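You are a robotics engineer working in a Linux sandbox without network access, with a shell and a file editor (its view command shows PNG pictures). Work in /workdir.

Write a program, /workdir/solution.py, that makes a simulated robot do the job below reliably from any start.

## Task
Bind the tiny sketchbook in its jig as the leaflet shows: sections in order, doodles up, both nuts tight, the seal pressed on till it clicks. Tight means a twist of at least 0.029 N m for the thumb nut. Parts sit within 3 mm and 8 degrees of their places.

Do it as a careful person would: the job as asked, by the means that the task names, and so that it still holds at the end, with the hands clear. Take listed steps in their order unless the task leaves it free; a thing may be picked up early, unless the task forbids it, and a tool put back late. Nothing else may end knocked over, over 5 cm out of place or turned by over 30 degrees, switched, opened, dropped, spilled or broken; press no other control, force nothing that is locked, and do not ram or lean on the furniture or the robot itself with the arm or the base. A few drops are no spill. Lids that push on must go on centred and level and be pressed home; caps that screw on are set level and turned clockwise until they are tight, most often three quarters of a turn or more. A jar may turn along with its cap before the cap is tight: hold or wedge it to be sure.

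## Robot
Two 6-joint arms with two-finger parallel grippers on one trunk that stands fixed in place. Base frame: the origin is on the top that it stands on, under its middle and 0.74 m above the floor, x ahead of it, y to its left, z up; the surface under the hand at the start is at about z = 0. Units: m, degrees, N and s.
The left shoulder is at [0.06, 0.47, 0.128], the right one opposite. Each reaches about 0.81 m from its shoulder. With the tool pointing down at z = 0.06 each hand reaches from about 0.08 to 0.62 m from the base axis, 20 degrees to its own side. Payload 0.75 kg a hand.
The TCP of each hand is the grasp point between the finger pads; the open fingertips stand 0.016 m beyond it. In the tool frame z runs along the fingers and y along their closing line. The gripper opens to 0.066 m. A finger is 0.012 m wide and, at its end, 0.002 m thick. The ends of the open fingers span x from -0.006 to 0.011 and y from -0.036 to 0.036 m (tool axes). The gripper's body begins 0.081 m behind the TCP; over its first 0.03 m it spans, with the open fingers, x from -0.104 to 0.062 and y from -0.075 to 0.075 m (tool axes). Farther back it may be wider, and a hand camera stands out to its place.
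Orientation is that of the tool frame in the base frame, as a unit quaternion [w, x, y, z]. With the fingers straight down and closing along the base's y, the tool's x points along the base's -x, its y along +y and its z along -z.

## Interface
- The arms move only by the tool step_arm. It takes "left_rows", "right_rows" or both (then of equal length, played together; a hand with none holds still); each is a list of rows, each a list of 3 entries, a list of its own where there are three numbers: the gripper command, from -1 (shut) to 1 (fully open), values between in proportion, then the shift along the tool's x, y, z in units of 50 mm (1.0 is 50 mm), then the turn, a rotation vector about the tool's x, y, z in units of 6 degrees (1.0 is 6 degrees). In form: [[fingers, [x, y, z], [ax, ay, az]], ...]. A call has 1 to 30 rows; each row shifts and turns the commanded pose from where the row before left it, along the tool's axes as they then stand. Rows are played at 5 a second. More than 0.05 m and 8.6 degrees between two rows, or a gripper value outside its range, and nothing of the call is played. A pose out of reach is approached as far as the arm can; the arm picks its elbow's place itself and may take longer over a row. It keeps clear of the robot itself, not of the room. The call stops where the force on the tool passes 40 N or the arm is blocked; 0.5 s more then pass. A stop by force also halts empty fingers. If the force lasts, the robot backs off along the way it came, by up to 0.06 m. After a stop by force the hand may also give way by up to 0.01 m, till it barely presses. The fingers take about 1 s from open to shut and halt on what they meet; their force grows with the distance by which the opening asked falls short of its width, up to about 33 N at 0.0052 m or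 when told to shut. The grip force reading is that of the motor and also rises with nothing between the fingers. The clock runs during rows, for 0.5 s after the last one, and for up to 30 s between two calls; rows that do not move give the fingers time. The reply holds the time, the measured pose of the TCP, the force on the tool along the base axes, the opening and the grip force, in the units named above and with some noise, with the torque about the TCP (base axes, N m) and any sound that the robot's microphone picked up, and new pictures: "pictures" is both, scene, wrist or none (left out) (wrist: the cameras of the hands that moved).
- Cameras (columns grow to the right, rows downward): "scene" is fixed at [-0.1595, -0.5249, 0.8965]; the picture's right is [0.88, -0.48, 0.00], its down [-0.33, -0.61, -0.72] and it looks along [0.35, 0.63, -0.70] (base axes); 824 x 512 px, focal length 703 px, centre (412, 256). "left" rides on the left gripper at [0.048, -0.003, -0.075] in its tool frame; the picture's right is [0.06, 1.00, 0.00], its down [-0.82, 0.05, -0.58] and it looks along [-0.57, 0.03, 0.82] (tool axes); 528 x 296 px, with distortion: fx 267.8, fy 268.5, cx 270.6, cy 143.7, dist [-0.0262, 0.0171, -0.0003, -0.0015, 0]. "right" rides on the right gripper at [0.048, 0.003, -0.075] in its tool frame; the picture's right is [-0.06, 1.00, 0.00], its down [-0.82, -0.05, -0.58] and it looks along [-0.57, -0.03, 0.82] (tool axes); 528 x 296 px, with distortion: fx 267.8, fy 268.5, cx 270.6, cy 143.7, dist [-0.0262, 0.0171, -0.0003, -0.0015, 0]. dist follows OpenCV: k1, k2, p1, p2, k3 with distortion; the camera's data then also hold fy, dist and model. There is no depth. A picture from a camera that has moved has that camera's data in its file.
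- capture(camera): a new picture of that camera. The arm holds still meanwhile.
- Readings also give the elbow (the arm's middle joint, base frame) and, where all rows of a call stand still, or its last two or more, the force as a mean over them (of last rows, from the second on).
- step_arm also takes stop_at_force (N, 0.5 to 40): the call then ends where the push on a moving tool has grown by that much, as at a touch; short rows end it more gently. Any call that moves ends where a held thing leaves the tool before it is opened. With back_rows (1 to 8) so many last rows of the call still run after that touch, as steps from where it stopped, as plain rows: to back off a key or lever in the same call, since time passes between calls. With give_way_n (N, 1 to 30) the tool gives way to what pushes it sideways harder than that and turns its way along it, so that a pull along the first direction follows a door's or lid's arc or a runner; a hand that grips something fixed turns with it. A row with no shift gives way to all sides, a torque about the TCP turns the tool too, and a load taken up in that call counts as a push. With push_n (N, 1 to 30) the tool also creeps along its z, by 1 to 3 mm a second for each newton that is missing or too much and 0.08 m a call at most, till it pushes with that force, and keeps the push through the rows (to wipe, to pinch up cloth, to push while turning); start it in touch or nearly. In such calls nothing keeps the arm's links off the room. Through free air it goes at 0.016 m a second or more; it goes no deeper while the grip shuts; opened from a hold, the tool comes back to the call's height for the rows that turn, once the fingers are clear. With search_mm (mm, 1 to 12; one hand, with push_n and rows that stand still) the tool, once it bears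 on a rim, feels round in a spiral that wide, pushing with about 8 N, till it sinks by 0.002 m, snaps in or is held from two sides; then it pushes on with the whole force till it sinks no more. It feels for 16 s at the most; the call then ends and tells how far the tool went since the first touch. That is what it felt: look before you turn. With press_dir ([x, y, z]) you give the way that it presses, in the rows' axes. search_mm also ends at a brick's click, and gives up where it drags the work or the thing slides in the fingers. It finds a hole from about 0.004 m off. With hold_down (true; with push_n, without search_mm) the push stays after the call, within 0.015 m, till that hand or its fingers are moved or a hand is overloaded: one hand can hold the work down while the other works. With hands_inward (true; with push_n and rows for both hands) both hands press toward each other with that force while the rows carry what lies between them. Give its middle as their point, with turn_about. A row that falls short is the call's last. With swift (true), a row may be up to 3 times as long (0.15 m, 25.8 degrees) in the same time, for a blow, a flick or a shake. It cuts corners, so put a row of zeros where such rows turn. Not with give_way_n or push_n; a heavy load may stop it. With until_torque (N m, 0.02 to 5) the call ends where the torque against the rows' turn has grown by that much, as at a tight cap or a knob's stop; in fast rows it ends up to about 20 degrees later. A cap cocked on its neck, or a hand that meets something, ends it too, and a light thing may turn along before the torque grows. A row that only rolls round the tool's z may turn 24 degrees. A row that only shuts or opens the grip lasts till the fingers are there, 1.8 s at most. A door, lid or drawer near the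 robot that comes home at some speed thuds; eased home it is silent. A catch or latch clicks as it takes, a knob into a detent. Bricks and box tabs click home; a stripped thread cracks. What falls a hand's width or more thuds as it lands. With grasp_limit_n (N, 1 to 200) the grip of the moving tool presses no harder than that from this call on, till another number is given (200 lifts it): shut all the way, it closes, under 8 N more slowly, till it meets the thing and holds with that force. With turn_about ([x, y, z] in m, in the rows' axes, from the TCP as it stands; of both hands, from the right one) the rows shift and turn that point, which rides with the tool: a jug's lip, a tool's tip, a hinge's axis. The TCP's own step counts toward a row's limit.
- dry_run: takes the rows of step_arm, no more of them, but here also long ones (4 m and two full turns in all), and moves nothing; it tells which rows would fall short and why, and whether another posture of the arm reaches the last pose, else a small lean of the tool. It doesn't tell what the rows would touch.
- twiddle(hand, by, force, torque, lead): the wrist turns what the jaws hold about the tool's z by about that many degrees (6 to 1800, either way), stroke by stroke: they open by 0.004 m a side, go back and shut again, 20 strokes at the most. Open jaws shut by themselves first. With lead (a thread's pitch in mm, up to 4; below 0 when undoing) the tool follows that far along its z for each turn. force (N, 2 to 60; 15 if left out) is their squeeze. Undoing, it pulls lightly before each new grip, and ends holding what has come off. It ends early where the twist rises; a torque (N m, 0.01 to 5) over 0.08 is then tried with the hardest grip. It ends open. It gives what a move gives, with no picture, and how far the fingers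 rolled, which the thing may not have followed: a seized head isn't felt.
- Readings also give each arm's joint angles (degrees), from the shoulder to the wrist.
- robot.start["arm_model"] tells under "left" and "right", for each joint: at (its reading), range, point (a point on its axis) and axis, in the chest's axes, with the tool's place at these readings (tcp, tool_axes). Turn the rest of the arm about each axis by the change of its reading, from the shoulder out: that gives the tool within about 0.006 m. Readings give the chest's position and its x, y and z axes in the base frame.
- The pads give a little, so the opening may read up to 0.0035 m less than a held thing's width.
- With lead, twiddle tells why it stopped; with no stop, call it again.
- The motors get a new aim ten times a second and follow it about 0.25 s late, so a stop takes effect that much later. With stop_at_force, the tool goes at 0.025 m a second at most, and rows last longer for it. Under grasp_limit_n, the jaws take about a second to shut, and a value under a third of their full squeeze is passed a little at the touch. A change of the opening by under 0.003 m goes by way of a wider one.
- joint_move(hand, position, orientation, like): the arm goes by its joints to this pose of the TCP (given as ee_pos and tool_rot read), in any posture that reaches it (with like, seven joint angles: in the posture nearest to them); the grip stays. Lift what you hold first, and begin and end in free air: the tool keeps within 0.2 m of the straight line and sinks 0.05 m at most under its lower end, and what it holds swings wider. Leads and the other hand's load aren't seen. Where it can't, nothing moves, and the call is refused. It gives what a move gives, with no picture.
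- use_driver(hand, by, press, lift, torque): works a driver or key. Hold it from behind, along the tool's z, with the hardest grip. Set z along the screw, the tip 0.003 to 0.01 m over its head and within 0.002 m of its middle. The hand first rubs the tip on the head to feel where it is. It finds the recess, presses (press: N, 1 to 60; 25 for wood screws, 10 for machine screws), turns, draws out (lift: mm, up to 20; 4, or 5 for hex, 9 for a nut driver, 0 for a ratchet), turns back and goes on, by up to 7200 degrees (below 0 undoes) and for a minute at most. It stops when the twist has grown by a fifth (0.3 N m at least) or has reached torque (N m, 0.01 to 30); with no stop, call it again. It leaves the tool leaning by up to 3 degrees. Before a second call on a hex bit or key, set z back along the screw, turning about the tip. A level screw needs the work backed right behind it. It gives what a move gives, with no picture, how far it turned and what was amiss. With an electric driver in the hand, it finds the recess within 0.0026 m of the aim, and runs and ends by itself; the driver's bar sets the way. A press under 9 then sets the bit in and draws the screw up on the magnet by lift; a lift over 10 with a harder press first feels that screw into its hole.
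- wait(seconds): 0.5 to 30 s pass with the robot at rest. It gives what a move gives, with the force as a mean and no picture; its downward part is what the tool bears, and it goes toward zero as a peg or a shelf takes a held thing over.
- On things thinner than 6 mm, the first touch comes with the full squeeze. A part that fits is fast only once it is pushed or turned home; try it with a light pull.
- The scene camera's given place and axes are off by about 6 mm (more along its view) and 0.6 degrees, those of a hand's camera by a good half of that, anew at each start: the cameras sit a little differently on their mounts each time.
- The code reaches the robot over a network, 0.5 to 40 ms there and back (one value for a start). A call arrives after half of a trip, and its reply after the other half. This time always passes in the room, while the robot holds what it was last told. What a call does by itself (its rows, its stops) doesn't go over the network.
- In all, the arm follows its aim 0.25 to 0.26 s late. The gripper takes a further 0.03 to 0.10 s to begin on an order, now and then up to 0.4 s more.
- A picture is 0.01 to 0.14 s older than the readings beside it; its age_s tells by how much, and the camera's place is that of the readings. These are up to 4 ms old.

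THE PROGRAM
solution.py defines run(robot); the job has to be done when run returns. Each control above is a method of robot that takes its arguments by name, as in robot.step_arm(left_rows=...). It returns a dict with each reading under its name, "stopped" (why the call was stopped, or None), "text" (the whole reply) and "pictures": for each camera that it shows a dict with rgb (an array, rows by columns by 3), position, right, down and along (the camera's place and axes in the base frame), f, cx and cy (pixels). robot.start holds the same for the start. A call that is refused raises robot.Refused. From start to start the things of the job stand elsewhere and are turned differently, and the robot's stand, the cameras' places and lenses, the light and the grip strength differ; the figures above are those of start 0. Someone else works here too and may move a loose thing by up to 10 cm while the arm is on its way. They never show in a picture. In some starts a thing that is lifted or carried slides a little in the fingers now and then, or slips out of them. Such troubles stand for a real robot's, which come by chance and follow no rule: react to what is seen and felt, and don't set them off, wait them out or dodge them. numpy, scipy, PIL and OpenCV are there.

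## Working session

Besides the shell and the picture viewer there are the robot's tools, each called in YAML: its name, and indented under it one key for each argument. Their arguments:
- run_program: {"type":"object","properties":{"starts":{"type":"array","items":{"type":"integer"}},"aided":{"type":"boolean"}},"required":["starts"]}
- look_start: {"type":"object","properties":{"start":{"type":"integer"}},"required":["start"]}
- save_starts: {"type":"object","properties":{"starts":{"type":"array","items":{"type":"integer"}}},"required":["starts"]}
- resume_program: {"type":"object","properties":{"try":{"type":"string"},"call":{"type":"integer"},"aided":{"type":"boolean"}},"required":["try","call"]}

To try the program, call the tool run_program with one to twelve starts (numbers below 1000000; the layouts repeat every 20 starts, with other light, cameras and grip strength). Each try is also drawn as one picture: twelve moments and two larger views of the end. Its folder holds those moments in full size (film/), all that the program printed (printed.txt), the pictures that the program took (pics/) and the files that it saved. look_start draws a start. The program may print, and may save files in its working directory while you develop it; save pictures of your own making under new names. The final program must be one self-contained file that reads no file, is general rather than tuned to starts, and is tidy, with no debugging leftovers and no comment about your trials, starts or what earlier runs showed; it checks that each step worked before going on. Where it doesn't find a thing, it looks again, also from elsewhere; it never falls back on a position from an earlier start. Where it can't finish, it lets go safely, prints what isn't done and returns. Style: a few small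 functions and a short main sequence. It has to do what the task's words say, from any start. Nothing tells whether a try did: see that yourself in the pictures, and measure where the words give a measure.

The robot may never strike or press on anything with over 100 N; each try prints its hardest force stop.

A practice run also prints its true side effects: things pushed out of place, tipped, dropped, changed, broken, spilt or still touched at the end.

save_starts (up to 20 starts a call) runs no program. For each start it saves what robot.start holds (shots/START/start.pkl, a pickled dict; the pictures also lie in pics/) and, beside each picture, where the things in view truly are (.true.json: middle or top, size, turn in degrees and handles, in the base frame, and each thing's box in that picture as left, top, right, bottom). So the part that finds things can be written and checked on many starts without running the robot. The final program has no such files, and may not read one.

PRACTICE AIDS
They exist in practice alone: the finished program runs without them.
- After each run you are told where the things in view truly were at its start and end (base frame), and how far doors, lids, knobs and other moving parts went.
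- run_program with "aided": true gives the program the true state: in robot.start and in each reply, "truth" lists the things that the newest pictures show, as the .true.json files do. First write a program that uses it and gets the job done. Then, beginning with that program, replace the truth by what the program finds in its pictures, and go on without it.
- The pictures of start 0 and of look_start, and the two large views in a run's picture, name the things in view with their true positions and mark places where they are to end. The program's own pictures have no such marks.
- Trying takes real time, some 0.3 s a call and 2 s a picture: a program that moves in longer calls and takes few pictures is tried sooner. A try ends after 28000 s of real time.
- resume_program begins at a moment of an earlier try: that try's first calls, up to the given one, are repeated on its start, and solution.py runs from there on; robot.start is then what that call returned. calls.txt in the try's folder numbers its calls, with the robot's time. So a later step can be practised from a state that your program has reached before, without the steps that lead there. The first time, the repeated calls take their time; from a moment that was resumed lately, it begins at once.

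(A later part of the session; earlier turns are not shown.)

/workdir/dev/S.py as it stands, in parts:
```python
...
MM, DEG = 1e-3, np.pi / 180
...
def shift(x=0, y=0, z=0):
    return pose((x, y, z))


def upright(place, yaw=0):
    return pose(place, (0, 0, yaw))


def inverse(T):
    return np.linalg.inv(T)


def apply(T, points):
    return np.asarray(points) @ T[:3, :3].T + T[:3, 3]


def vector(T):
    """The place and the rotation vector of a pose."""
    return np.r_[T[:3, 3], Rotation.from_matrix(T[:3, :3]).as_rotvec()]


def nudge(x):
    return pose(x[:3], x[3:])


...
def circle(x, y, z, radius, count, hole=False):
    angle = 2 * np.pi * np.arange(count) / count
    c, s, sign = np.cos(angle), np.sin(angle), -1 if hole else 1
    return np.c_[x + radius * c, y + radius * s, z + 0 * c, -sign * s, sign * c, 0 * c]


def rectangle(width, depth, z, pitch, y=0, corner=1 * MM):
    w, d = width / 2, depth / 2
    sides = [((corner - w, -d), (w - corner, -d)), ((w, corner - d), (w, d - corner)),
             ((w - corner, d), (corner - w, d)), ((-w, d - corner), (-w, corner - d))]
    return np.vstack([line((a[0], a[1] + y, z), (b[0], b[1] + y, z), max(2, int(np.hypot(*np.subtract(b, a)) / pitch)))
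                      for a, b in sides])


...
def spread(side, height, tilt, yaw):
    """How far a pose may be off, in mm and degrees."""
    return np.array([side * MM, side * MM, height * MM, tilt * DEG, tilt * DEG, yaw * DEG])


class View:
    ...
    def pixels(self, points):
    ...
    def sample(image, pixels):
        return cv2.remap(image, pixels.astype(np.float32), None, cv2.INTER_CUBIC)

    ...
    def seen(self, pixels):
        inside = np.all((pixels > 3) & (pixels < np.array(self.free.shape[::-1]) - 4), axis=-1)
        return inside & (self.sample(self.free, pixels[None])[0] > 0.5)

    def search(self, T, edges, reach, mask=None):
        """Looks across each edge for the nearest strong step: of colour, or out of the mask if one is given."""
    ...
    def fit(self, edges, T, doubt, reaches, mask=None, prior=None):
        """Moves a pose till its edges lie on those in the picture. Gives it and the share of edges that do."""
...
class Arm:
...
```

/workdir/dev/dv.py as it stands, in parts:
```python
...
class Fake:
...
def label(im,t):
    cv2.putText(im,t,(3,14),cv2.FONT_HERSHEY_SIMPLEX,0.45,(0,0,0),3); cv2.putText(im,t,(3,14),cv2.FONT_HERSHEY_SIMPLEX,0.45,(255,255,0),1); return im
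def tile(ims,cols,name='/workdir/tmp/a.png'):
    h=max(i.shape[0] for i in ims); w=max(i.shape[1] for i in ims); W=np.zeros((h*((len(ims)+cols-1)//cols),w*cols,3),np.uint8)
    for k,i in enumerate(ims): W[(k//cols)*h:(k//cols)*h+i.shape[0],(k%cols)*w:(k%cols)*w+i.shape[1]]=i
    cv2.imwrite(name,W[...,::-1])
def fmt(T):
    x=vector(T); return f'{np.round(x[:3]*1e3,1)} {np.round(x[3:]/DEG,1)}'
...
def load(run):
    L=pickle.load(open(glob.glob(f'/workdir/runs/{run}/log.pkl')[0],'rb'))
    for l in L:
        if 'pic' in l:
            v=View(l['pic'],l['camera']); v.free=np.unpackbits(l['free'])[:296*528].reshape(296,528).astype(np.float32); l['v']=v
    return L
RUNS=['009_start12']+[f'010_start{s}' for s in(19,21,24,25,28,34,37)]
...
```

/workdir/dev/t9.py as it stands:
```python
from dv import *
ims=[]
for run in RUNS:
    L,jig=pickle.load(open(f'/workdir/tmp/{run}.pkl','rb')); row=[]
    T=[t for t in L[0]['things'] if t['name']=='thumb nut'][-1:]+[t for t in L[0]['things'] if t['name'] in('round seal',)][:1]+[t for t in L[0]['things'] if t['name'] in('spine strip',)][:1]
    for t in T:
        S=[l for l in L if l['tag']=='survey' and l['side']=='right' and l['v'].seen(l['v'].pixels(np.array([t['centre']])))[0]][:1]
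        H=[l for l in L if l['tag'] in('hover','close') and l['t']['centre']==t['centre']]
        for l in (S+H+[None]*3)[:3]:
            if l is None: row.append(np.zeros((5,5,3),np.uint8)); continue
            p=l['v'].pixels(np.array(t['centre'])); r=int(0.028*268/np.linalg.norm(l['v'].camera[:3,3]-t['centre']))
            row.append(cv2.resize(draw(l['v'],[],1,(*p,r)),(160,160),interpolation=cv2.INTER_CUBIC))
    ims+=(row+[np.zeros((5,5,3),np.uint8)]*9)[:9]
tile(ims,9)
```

View /workdir/tmp/a.png

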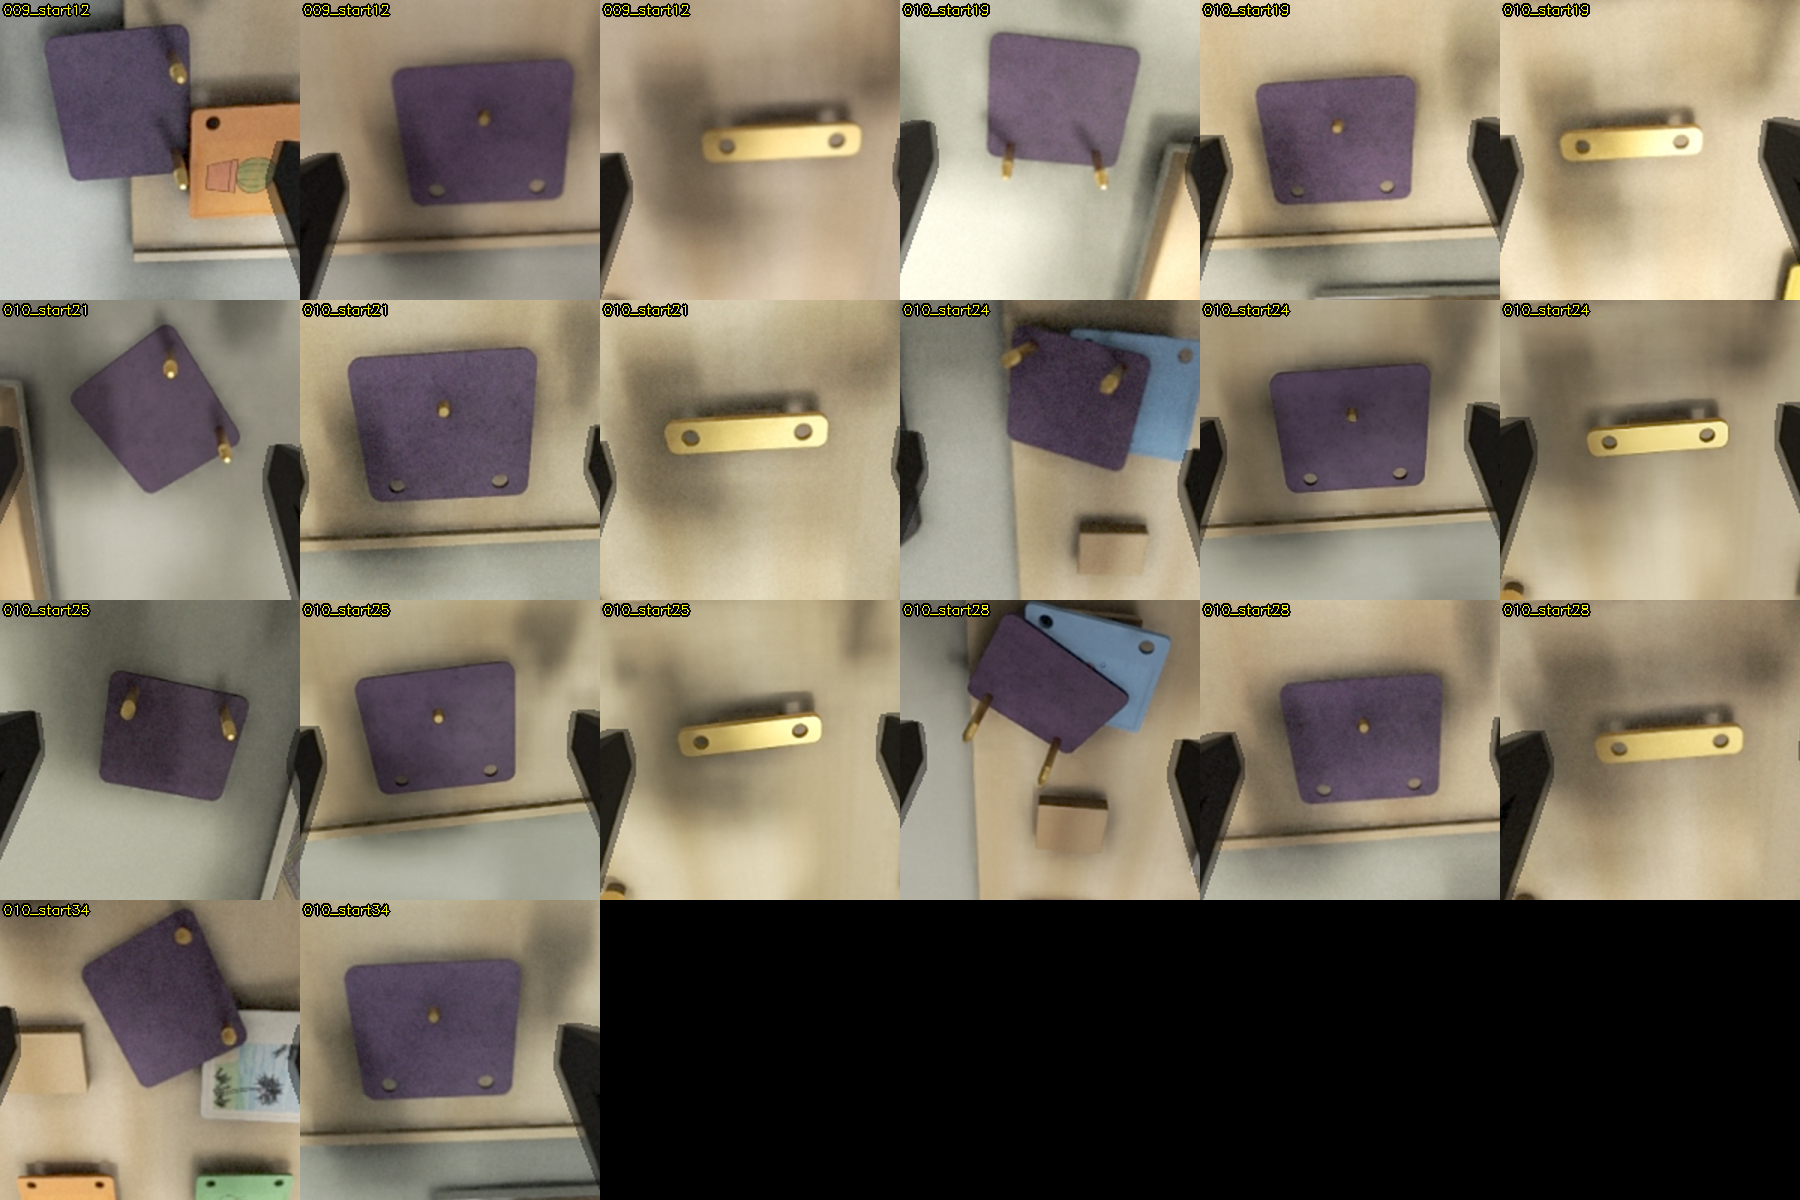

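```bash
cd /workdir/dev; cat > geo2.py <<'E'
from dv import *
D={r:pickle.load(open(f'/workdir/tmp/{r}.pkl','rb')) for r in RUNS}
def shape(n,p):
    p=np.array(p)*MM
    if n=='page section': return np.vstack([rectangle(p[0],p[1],2*MM,2*MM,corner=3*MM)]+[circle(s*16*MM,p[2],2*MM,p[3],12,True) for s in(-1,1)])
    if n=='front cover': return np.vstack([rectangle(p[0],p[1],2*MM,2*MM,corner=4*MM)]+[circle(s*16*MM,p[2],2*MM,p[3],12,True) for s in(-1,1)])
    if n=='spine strip': return np.vstack([rectangle(p[0],p[1],3*MM,2*MM,corner=2.5*MM)]+[circle(s*16*MM,p[2],3*MM,p[3],12,True) for s in(-1,1)])
P0={'page section':[45,41.2,16,2.3],'front cover':[50,44,17.5,2.3],'spine strip':[46,10,0,2.3]}
ims=[]
for n in P0:
    res=[]
    for run,(L,jig) in D.items():
        for l in L:
            if l['tag']!='close' or l['t']['name']!=n or l['t']['tilt']>1: continue
            t=l['t']; v=l['v']; T0=upright((*t['centre'][:2],0.015),np.radians(t['yaw']+90)); E=shape(n,P0[n])
            T,sc=max([v.fit(E,T0@shift(x*MM,y*MM),spread(10,5,1,5),(6,4,2,1.5)) for x in range(-12,13,4) for y in range(-12,13,4)],key=lambda f:f[1])
            if sc<0.7: continue
            x=np.r_[np.zeros(6),P0[n]]
            for it in range(2):
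                f,out,ok=v.search(T@nudge(x[:6]),shape(n,x[6:])[:len(E)] if len(shape(n,x[6:]))==len(E) else E,1.5)
                def sh(p):
                    E2=E.copy(); k=len(E)-24; E2[:k,0]*=p[0]/P0[n][0]; E2[:k,1]*=p[1]/P0[n][1]; E2[k:]=shape(n,p)[-24:]; return E2
                r=lambda x: np.r_[np.sum((v.pixels(apply(T@nudge(x[:6]),sh(x[6:])[:,:3]))-f)*out,1)*ok/0.3,vector(T@nudge(x[:6]))[3:5]/(0.5*DEG)]
                x=least_squares(r,x,loss='soft_l1',x_scale=np.r_[[1e-3]*6,[1]*4]).x
            T=T@nudge(x[:6]); res.append(np.r_[x[6:],T[2,3]/MM,sc])
            if n=='front cover':
                g=np.stack(np.meshgrid(np.arange(-8,8,.05),np.arange(8,-16,-.05)),-1)*MM
                ims.append(np.clip(v.sample(v.rgb,v.pixels(apply(T,np.dstack([g,np.full(g.shape[:2],6*MM)]))))*1.5,0,255).astype(np.uint8)); ims[-1][::40]=128; ims[-1][:,::40]=128
    print(n,len(res),np.median(res,0),np.std(res,0))
tile(ims,4)
E
python geo2.py
```

```text
page section 52 [45.12  41.247 16.016  2.324 13.159  0.885] [0.083 0.134 0.068 0.057 0.685 0.063]
front cover 6 [49.691 44.538 16.986  2.384 12.645  0.745] [0.199 0.221 0.176 0.057 0.981 0.033]
spine strip 6 [45.823  9.333 -0.001  2.485 13.224  0.772] [0.189 0.161 0.071 0.092 2.299 0.049]
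```

View /workdir/tmp/a.png

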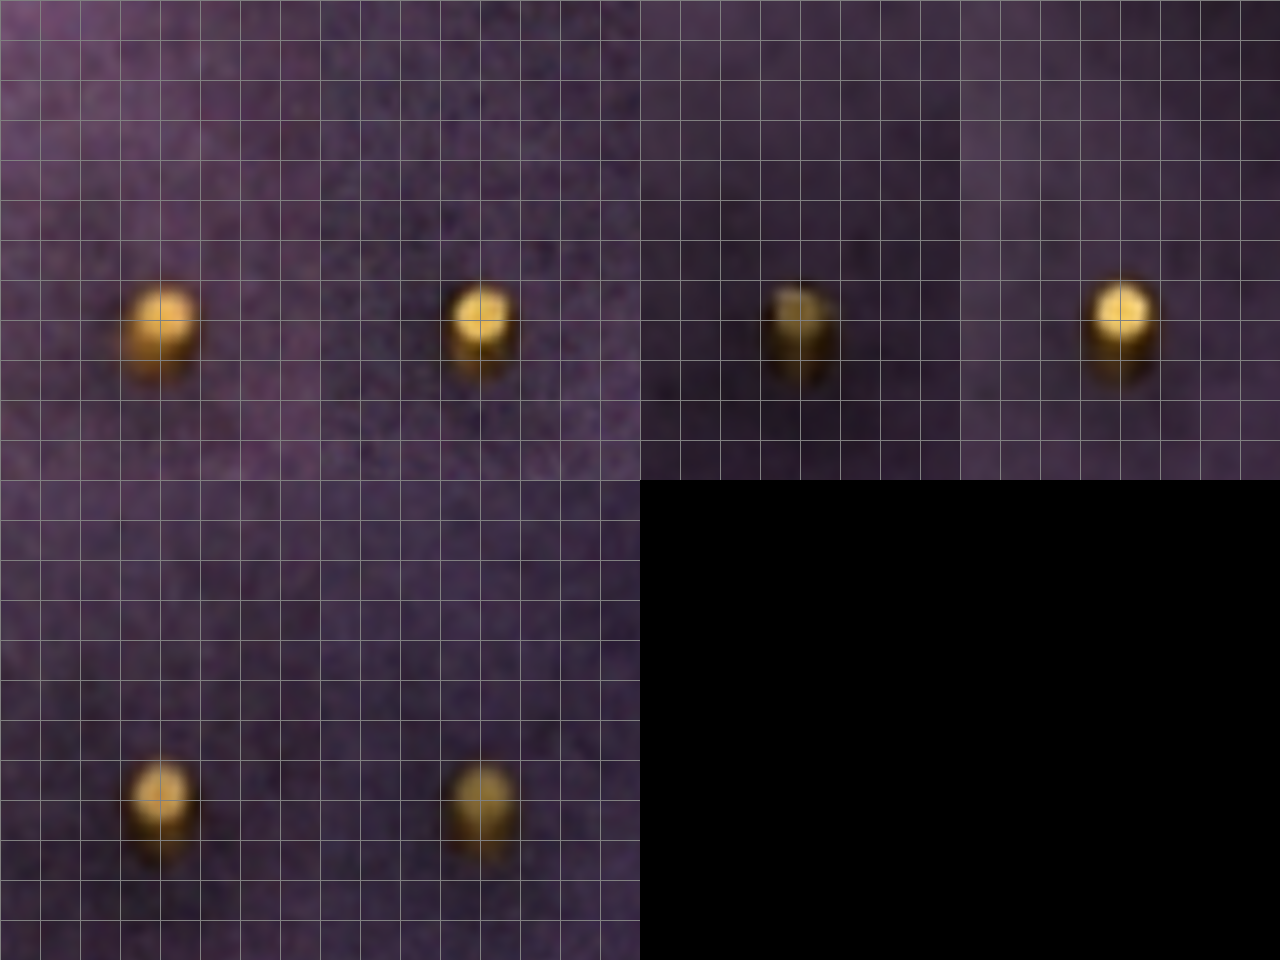

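```bash
cd /workdir/dev; cat > geo3.py <<'E'
from dv import *
D={r:pickle.load(open(f'/workdir/tmp/{r}.pkl','rb')) for r in RUNS}
def wall(edges,eye,drop):
    facing=np.sum(edges[:,[4,3]]*[1,-1]*(eye[:2]-edges[:,:2]),1)>0
    return edges-np.outer(facing,[0,0,drop,0,0,0])
E0=rectangle(49.8*MM,43.8*MM,2*MM,2*MM,corner=4*MM)
ims=[]
for run,(L,jig) in D.items():
    for l in L:
        if l['tag']!='close' or l['t']['name']!='back cover' or l['t']['tilt']>1: continue
        t=l['t']; v=l['v']; T0=upright((*t['centre'][:2],t['foot_top_z'][0]),np.radians(t['yaw']+90)); eye=apply(inverse(T0),v.camera[:3,3]); E=wall(E0,eye,2*MM)
        T,sc=max([v.fit(E,T0@shift(x*MM,y*MM),spread(10,5,0.3,5),(6,4,2,1.5)) for x in range(-12,13,4) for y in range(-12,13,4)],key=lambda f:f[1])
        print(run,fmt(inverse(T0)@T),sc,eye); eye=apply(inverse(T),v.camera[:3,3])
        for s in(-1,1):
            b=np.array([s*16*MM,17*MM,0]); d=(b-eye)[:2]; ang=np.degrees(np.arctan2(np.linalg.norm(d),eye[2]-0.02)); d/=np.linalg.norm(d); n=np.array([d[1],-d[0],0])
            a,z=np.meshgrid(np.arange(-6,6,.06),np.arange(34,-6,-.06))
            P=b+a[...,None]*MM*n+z[...,None]*MM*np.array([0,0,1])
            im=np.clip(255*(np.clip(v.sample(v.rgb,v.pixels(apply(T,P))),0,255)/255)**0.7,0,255).astype(np.uint8)
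            for zz in range(-6,34,2): im[int((34-zz)/.06)-1,::3]=255 if zz in(2,26) else 100
            for aa in(-2,0,2): im[::3,int((aa+6)/.06)]=128
            ims.append(label(im,f'{ang:.0f}'))
tile(ims,8)
E
python geo3.py
```

```text
009_start12 [-3.6 -8.5 -3.3] [-0.   0.2  0.4] 0.7162162162162162 [-0.051 -0.002  0.126]
010_start19 [-2.1 -4.1 -2.5] [ 0.1 -0.   0.8] 0.9054054054054054 [ 0.009 -0.052  0.137]
010_start21 [ 1.1  1.4 -3. ] [-0.1  0.1  0. ] 0.918918918918919 [-0.041  0.036  0.138]
010_start25 [ 6.6 -1.8 -2.4] [-0.1  0.   0.2] 0.972972972972973 [-0.003  0.061  0.137]
```

View /workdir/tmp/a.png

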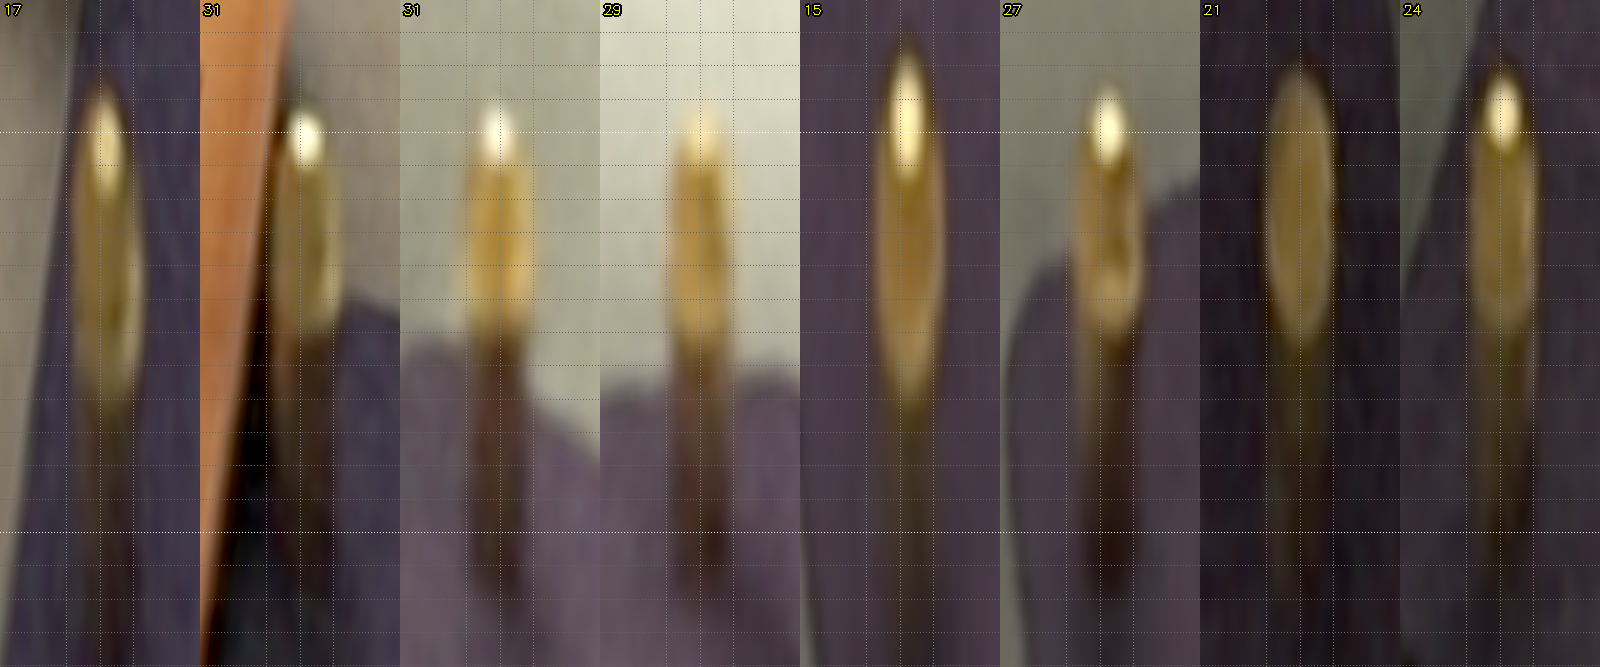

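```bash
cd /workdir/dev; python t9.py
```

```text
(no output)
```

View /workdir/tmp/a.png

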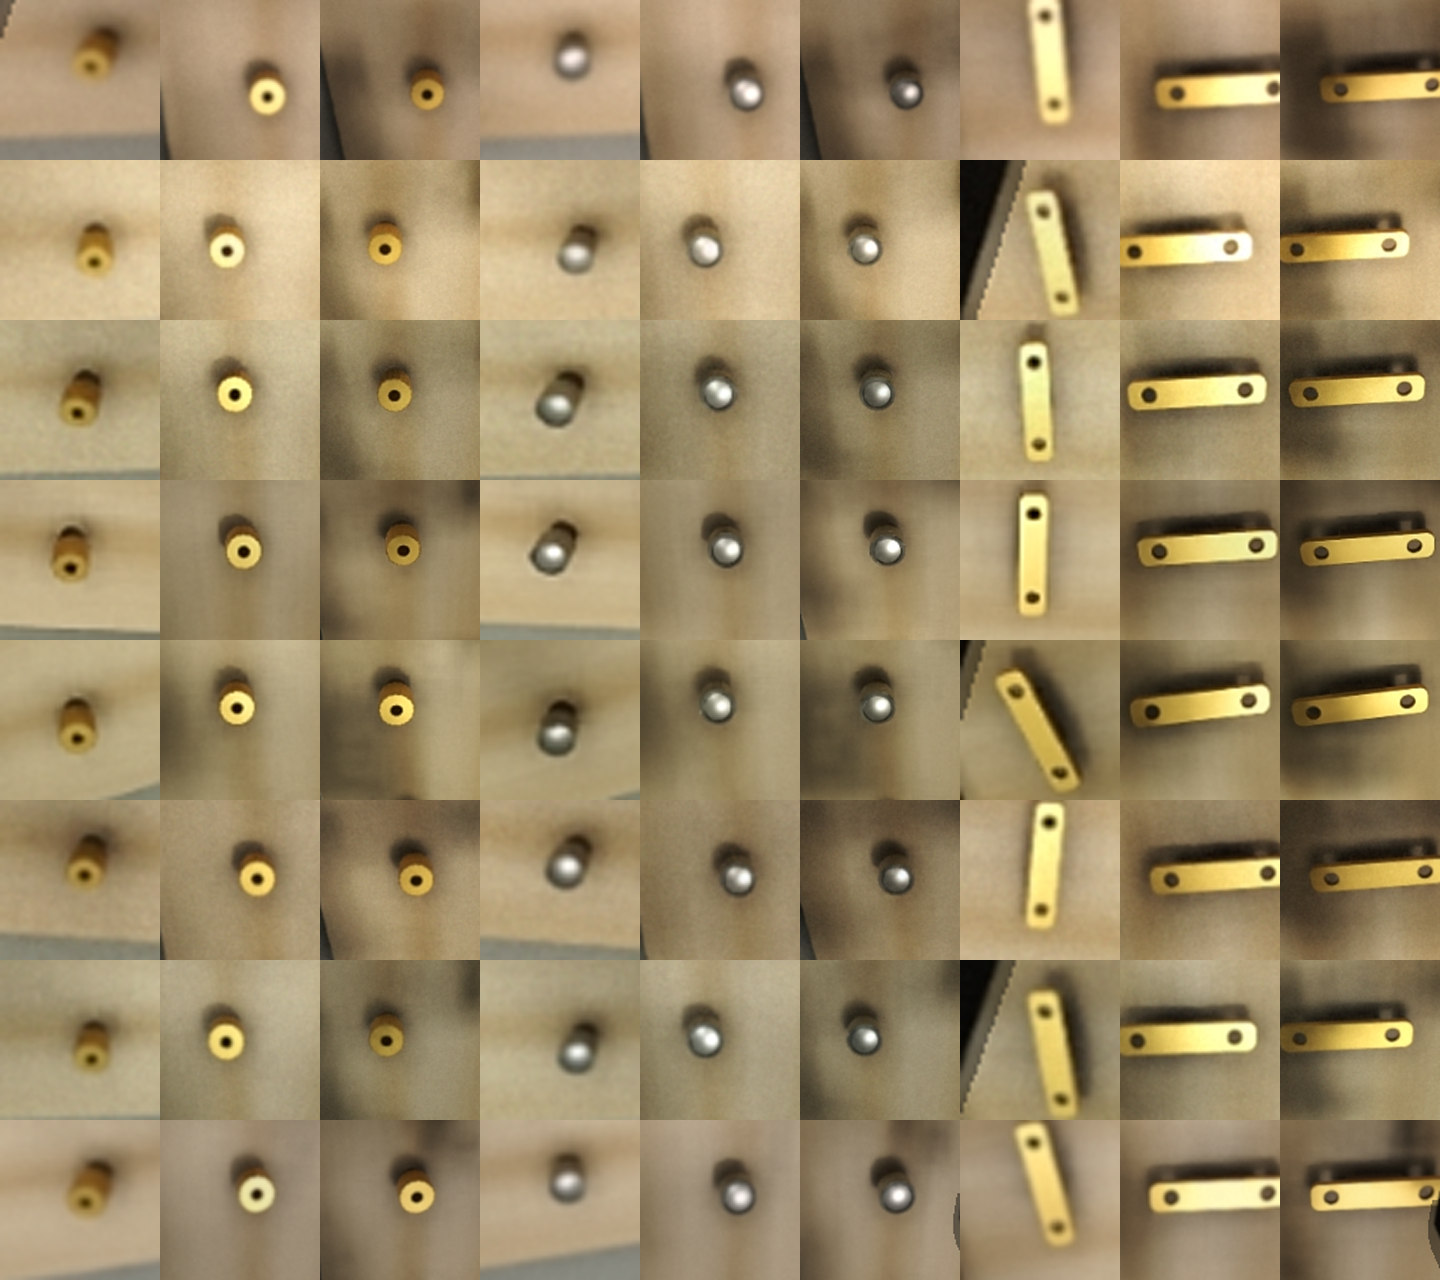

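```bash
cd /workdir/dev; cat > col2.py <<'E'
from dv import *
PAGE=np.vstack([rectangle(45*MM,41.2*MM,2*MM,2.5*MM,corner=3*MM)]+[circle(s*16*MM,16*MM,2*MM,2.3*MM,10,True) for s in(-1,1)])
def uvl(c): c=np.log(c+3); return np.stack([c[...,0]-c[...,1],c[...,2]-c[...,1],c.mean(-1)],-1)
rows=[];ims={}
for run in RUNS:
    L,jig=pickle.load(open(f'/workdir/tmp/{run}.pkl','rb')); W={}
    ring=apply(jig,rectangle(.15,.17,0,.005)[:,:3])
    for h in('left','right'):
        c=[]
        for l in L:
            if l['tag']=='jig' and l['side']==h:
                p=l['v'].pixels(ring); c.append(l['v'].sample(l['v'].rgb,p[None])[0][l['v'].seen(p)])
        W[h]=uvl(np.median(np.vstack(c),0))
    for l in L:
        if l['tag']!='close' or l['t']['name']!='page section' or l['t']['tilt']>3: continue
        t=l['t']; v=l['v']; T=upright((*t['centre'][:2],0.013),np.radians(t['yaw']+90))
        T,sc=max([v.fit(PAGE,T@shift(x*MM,y*MM),spread(10,3,1,3),(6,4,2,1.5)) for x in(-8,-4,0,4,8) for y in(-8,-4,0,4,8)],key=lambda f:f[1])
        if sc<0.7: continue
        g=np.stack(np.meshgrid(np.arange(-24,24,.25),np.arange(22,-22,-.25)),-1)*MM
        im=v.sample(v.rgb,v.pixels(apply(T,np.dstack([g,np.full(g.shape[:2],2*MM)])))); c=uvl(np.maximum(im,0))-W[l['side']]
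        m=np.median(c[(np.abs(g[...,0])<.011)&(np.abs(g[...,1]-.017)<.002)],0); f=np.mean(c[(np.abs(g[...,0])<.014)&(np.abs(g[...,1]+.004)<.012)],0)
        names=dict(blue=(-.42,.45),green=(-.45,-.27),pink=(.43,.25),orange=(.45,-.55),yellow=(.08,-.87),grey=(-.04,.13))
        n=min(names,key=lambda k:np.hypot(*(m[:2]-names[k])))
        if n=='grey' and l['side']=='left': n='white'
        rows.append((n,m,f-m)); ims.setdefault(n,[]).append(np.clip(im,0,255).astype(np.uint8))
for n in ims:
    r=np.array([np.r_[m,f] for k,m,f in rows if k==n]); print(n,len(r),r.mean(0),r.std(0))
tile([i for n in ims for i in (ims[n]+[np.zeros((2,2,3),np.uint8)]*4)[:5:2]],7+2)
a=Arm(Fake(L[0]['start']),'left'); print(a.limits/DEG)
E
python col2.py
```

```text
blue 6 [-0.381  0.493 -0.341  0.124 -0.048  0.134] [0.005 0.051 0.042 0.012 0.016 0.078]
green 8 [-0.459 -0.297 -0.462  0.094 -0.058 -0.003] [0.009 0.032 0.064 0.005 0.006 0.067]
orange 7 [ 0.552 -0.523 -0.47  -0.105 -0.008 -0.013] [0.042 0.047 0.067 0.01  0.008 0.025]
white 7 [-0.007  0.113  0.006 -0.16   0.067 -0.255] [0.009 0.024 0.052 0.012 0.014 0.073]
pink 8 [ 0.523  0.264 -0.19   0.009 -0.048 -0.149] [0.033 0.031 0.14  0.016 0.004 0.073]
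yellow 8 [ 0.134 -0.899 -0.253  0.087 -0.001 -0.186] [0.013 0.029 0.121 0.014 0.013 0.12 ]
grey 8 [-0.006  0.133 -0.49   0.015  0.008  0.001] [0.008 0.027 0.231 0.002 0.004 0.259]
[[-175.  175.]
 [-104.   70.]
 [   2.  178.]
 [-175.  175.]
 [-105.  126.]
 [-175.  175.]]
```

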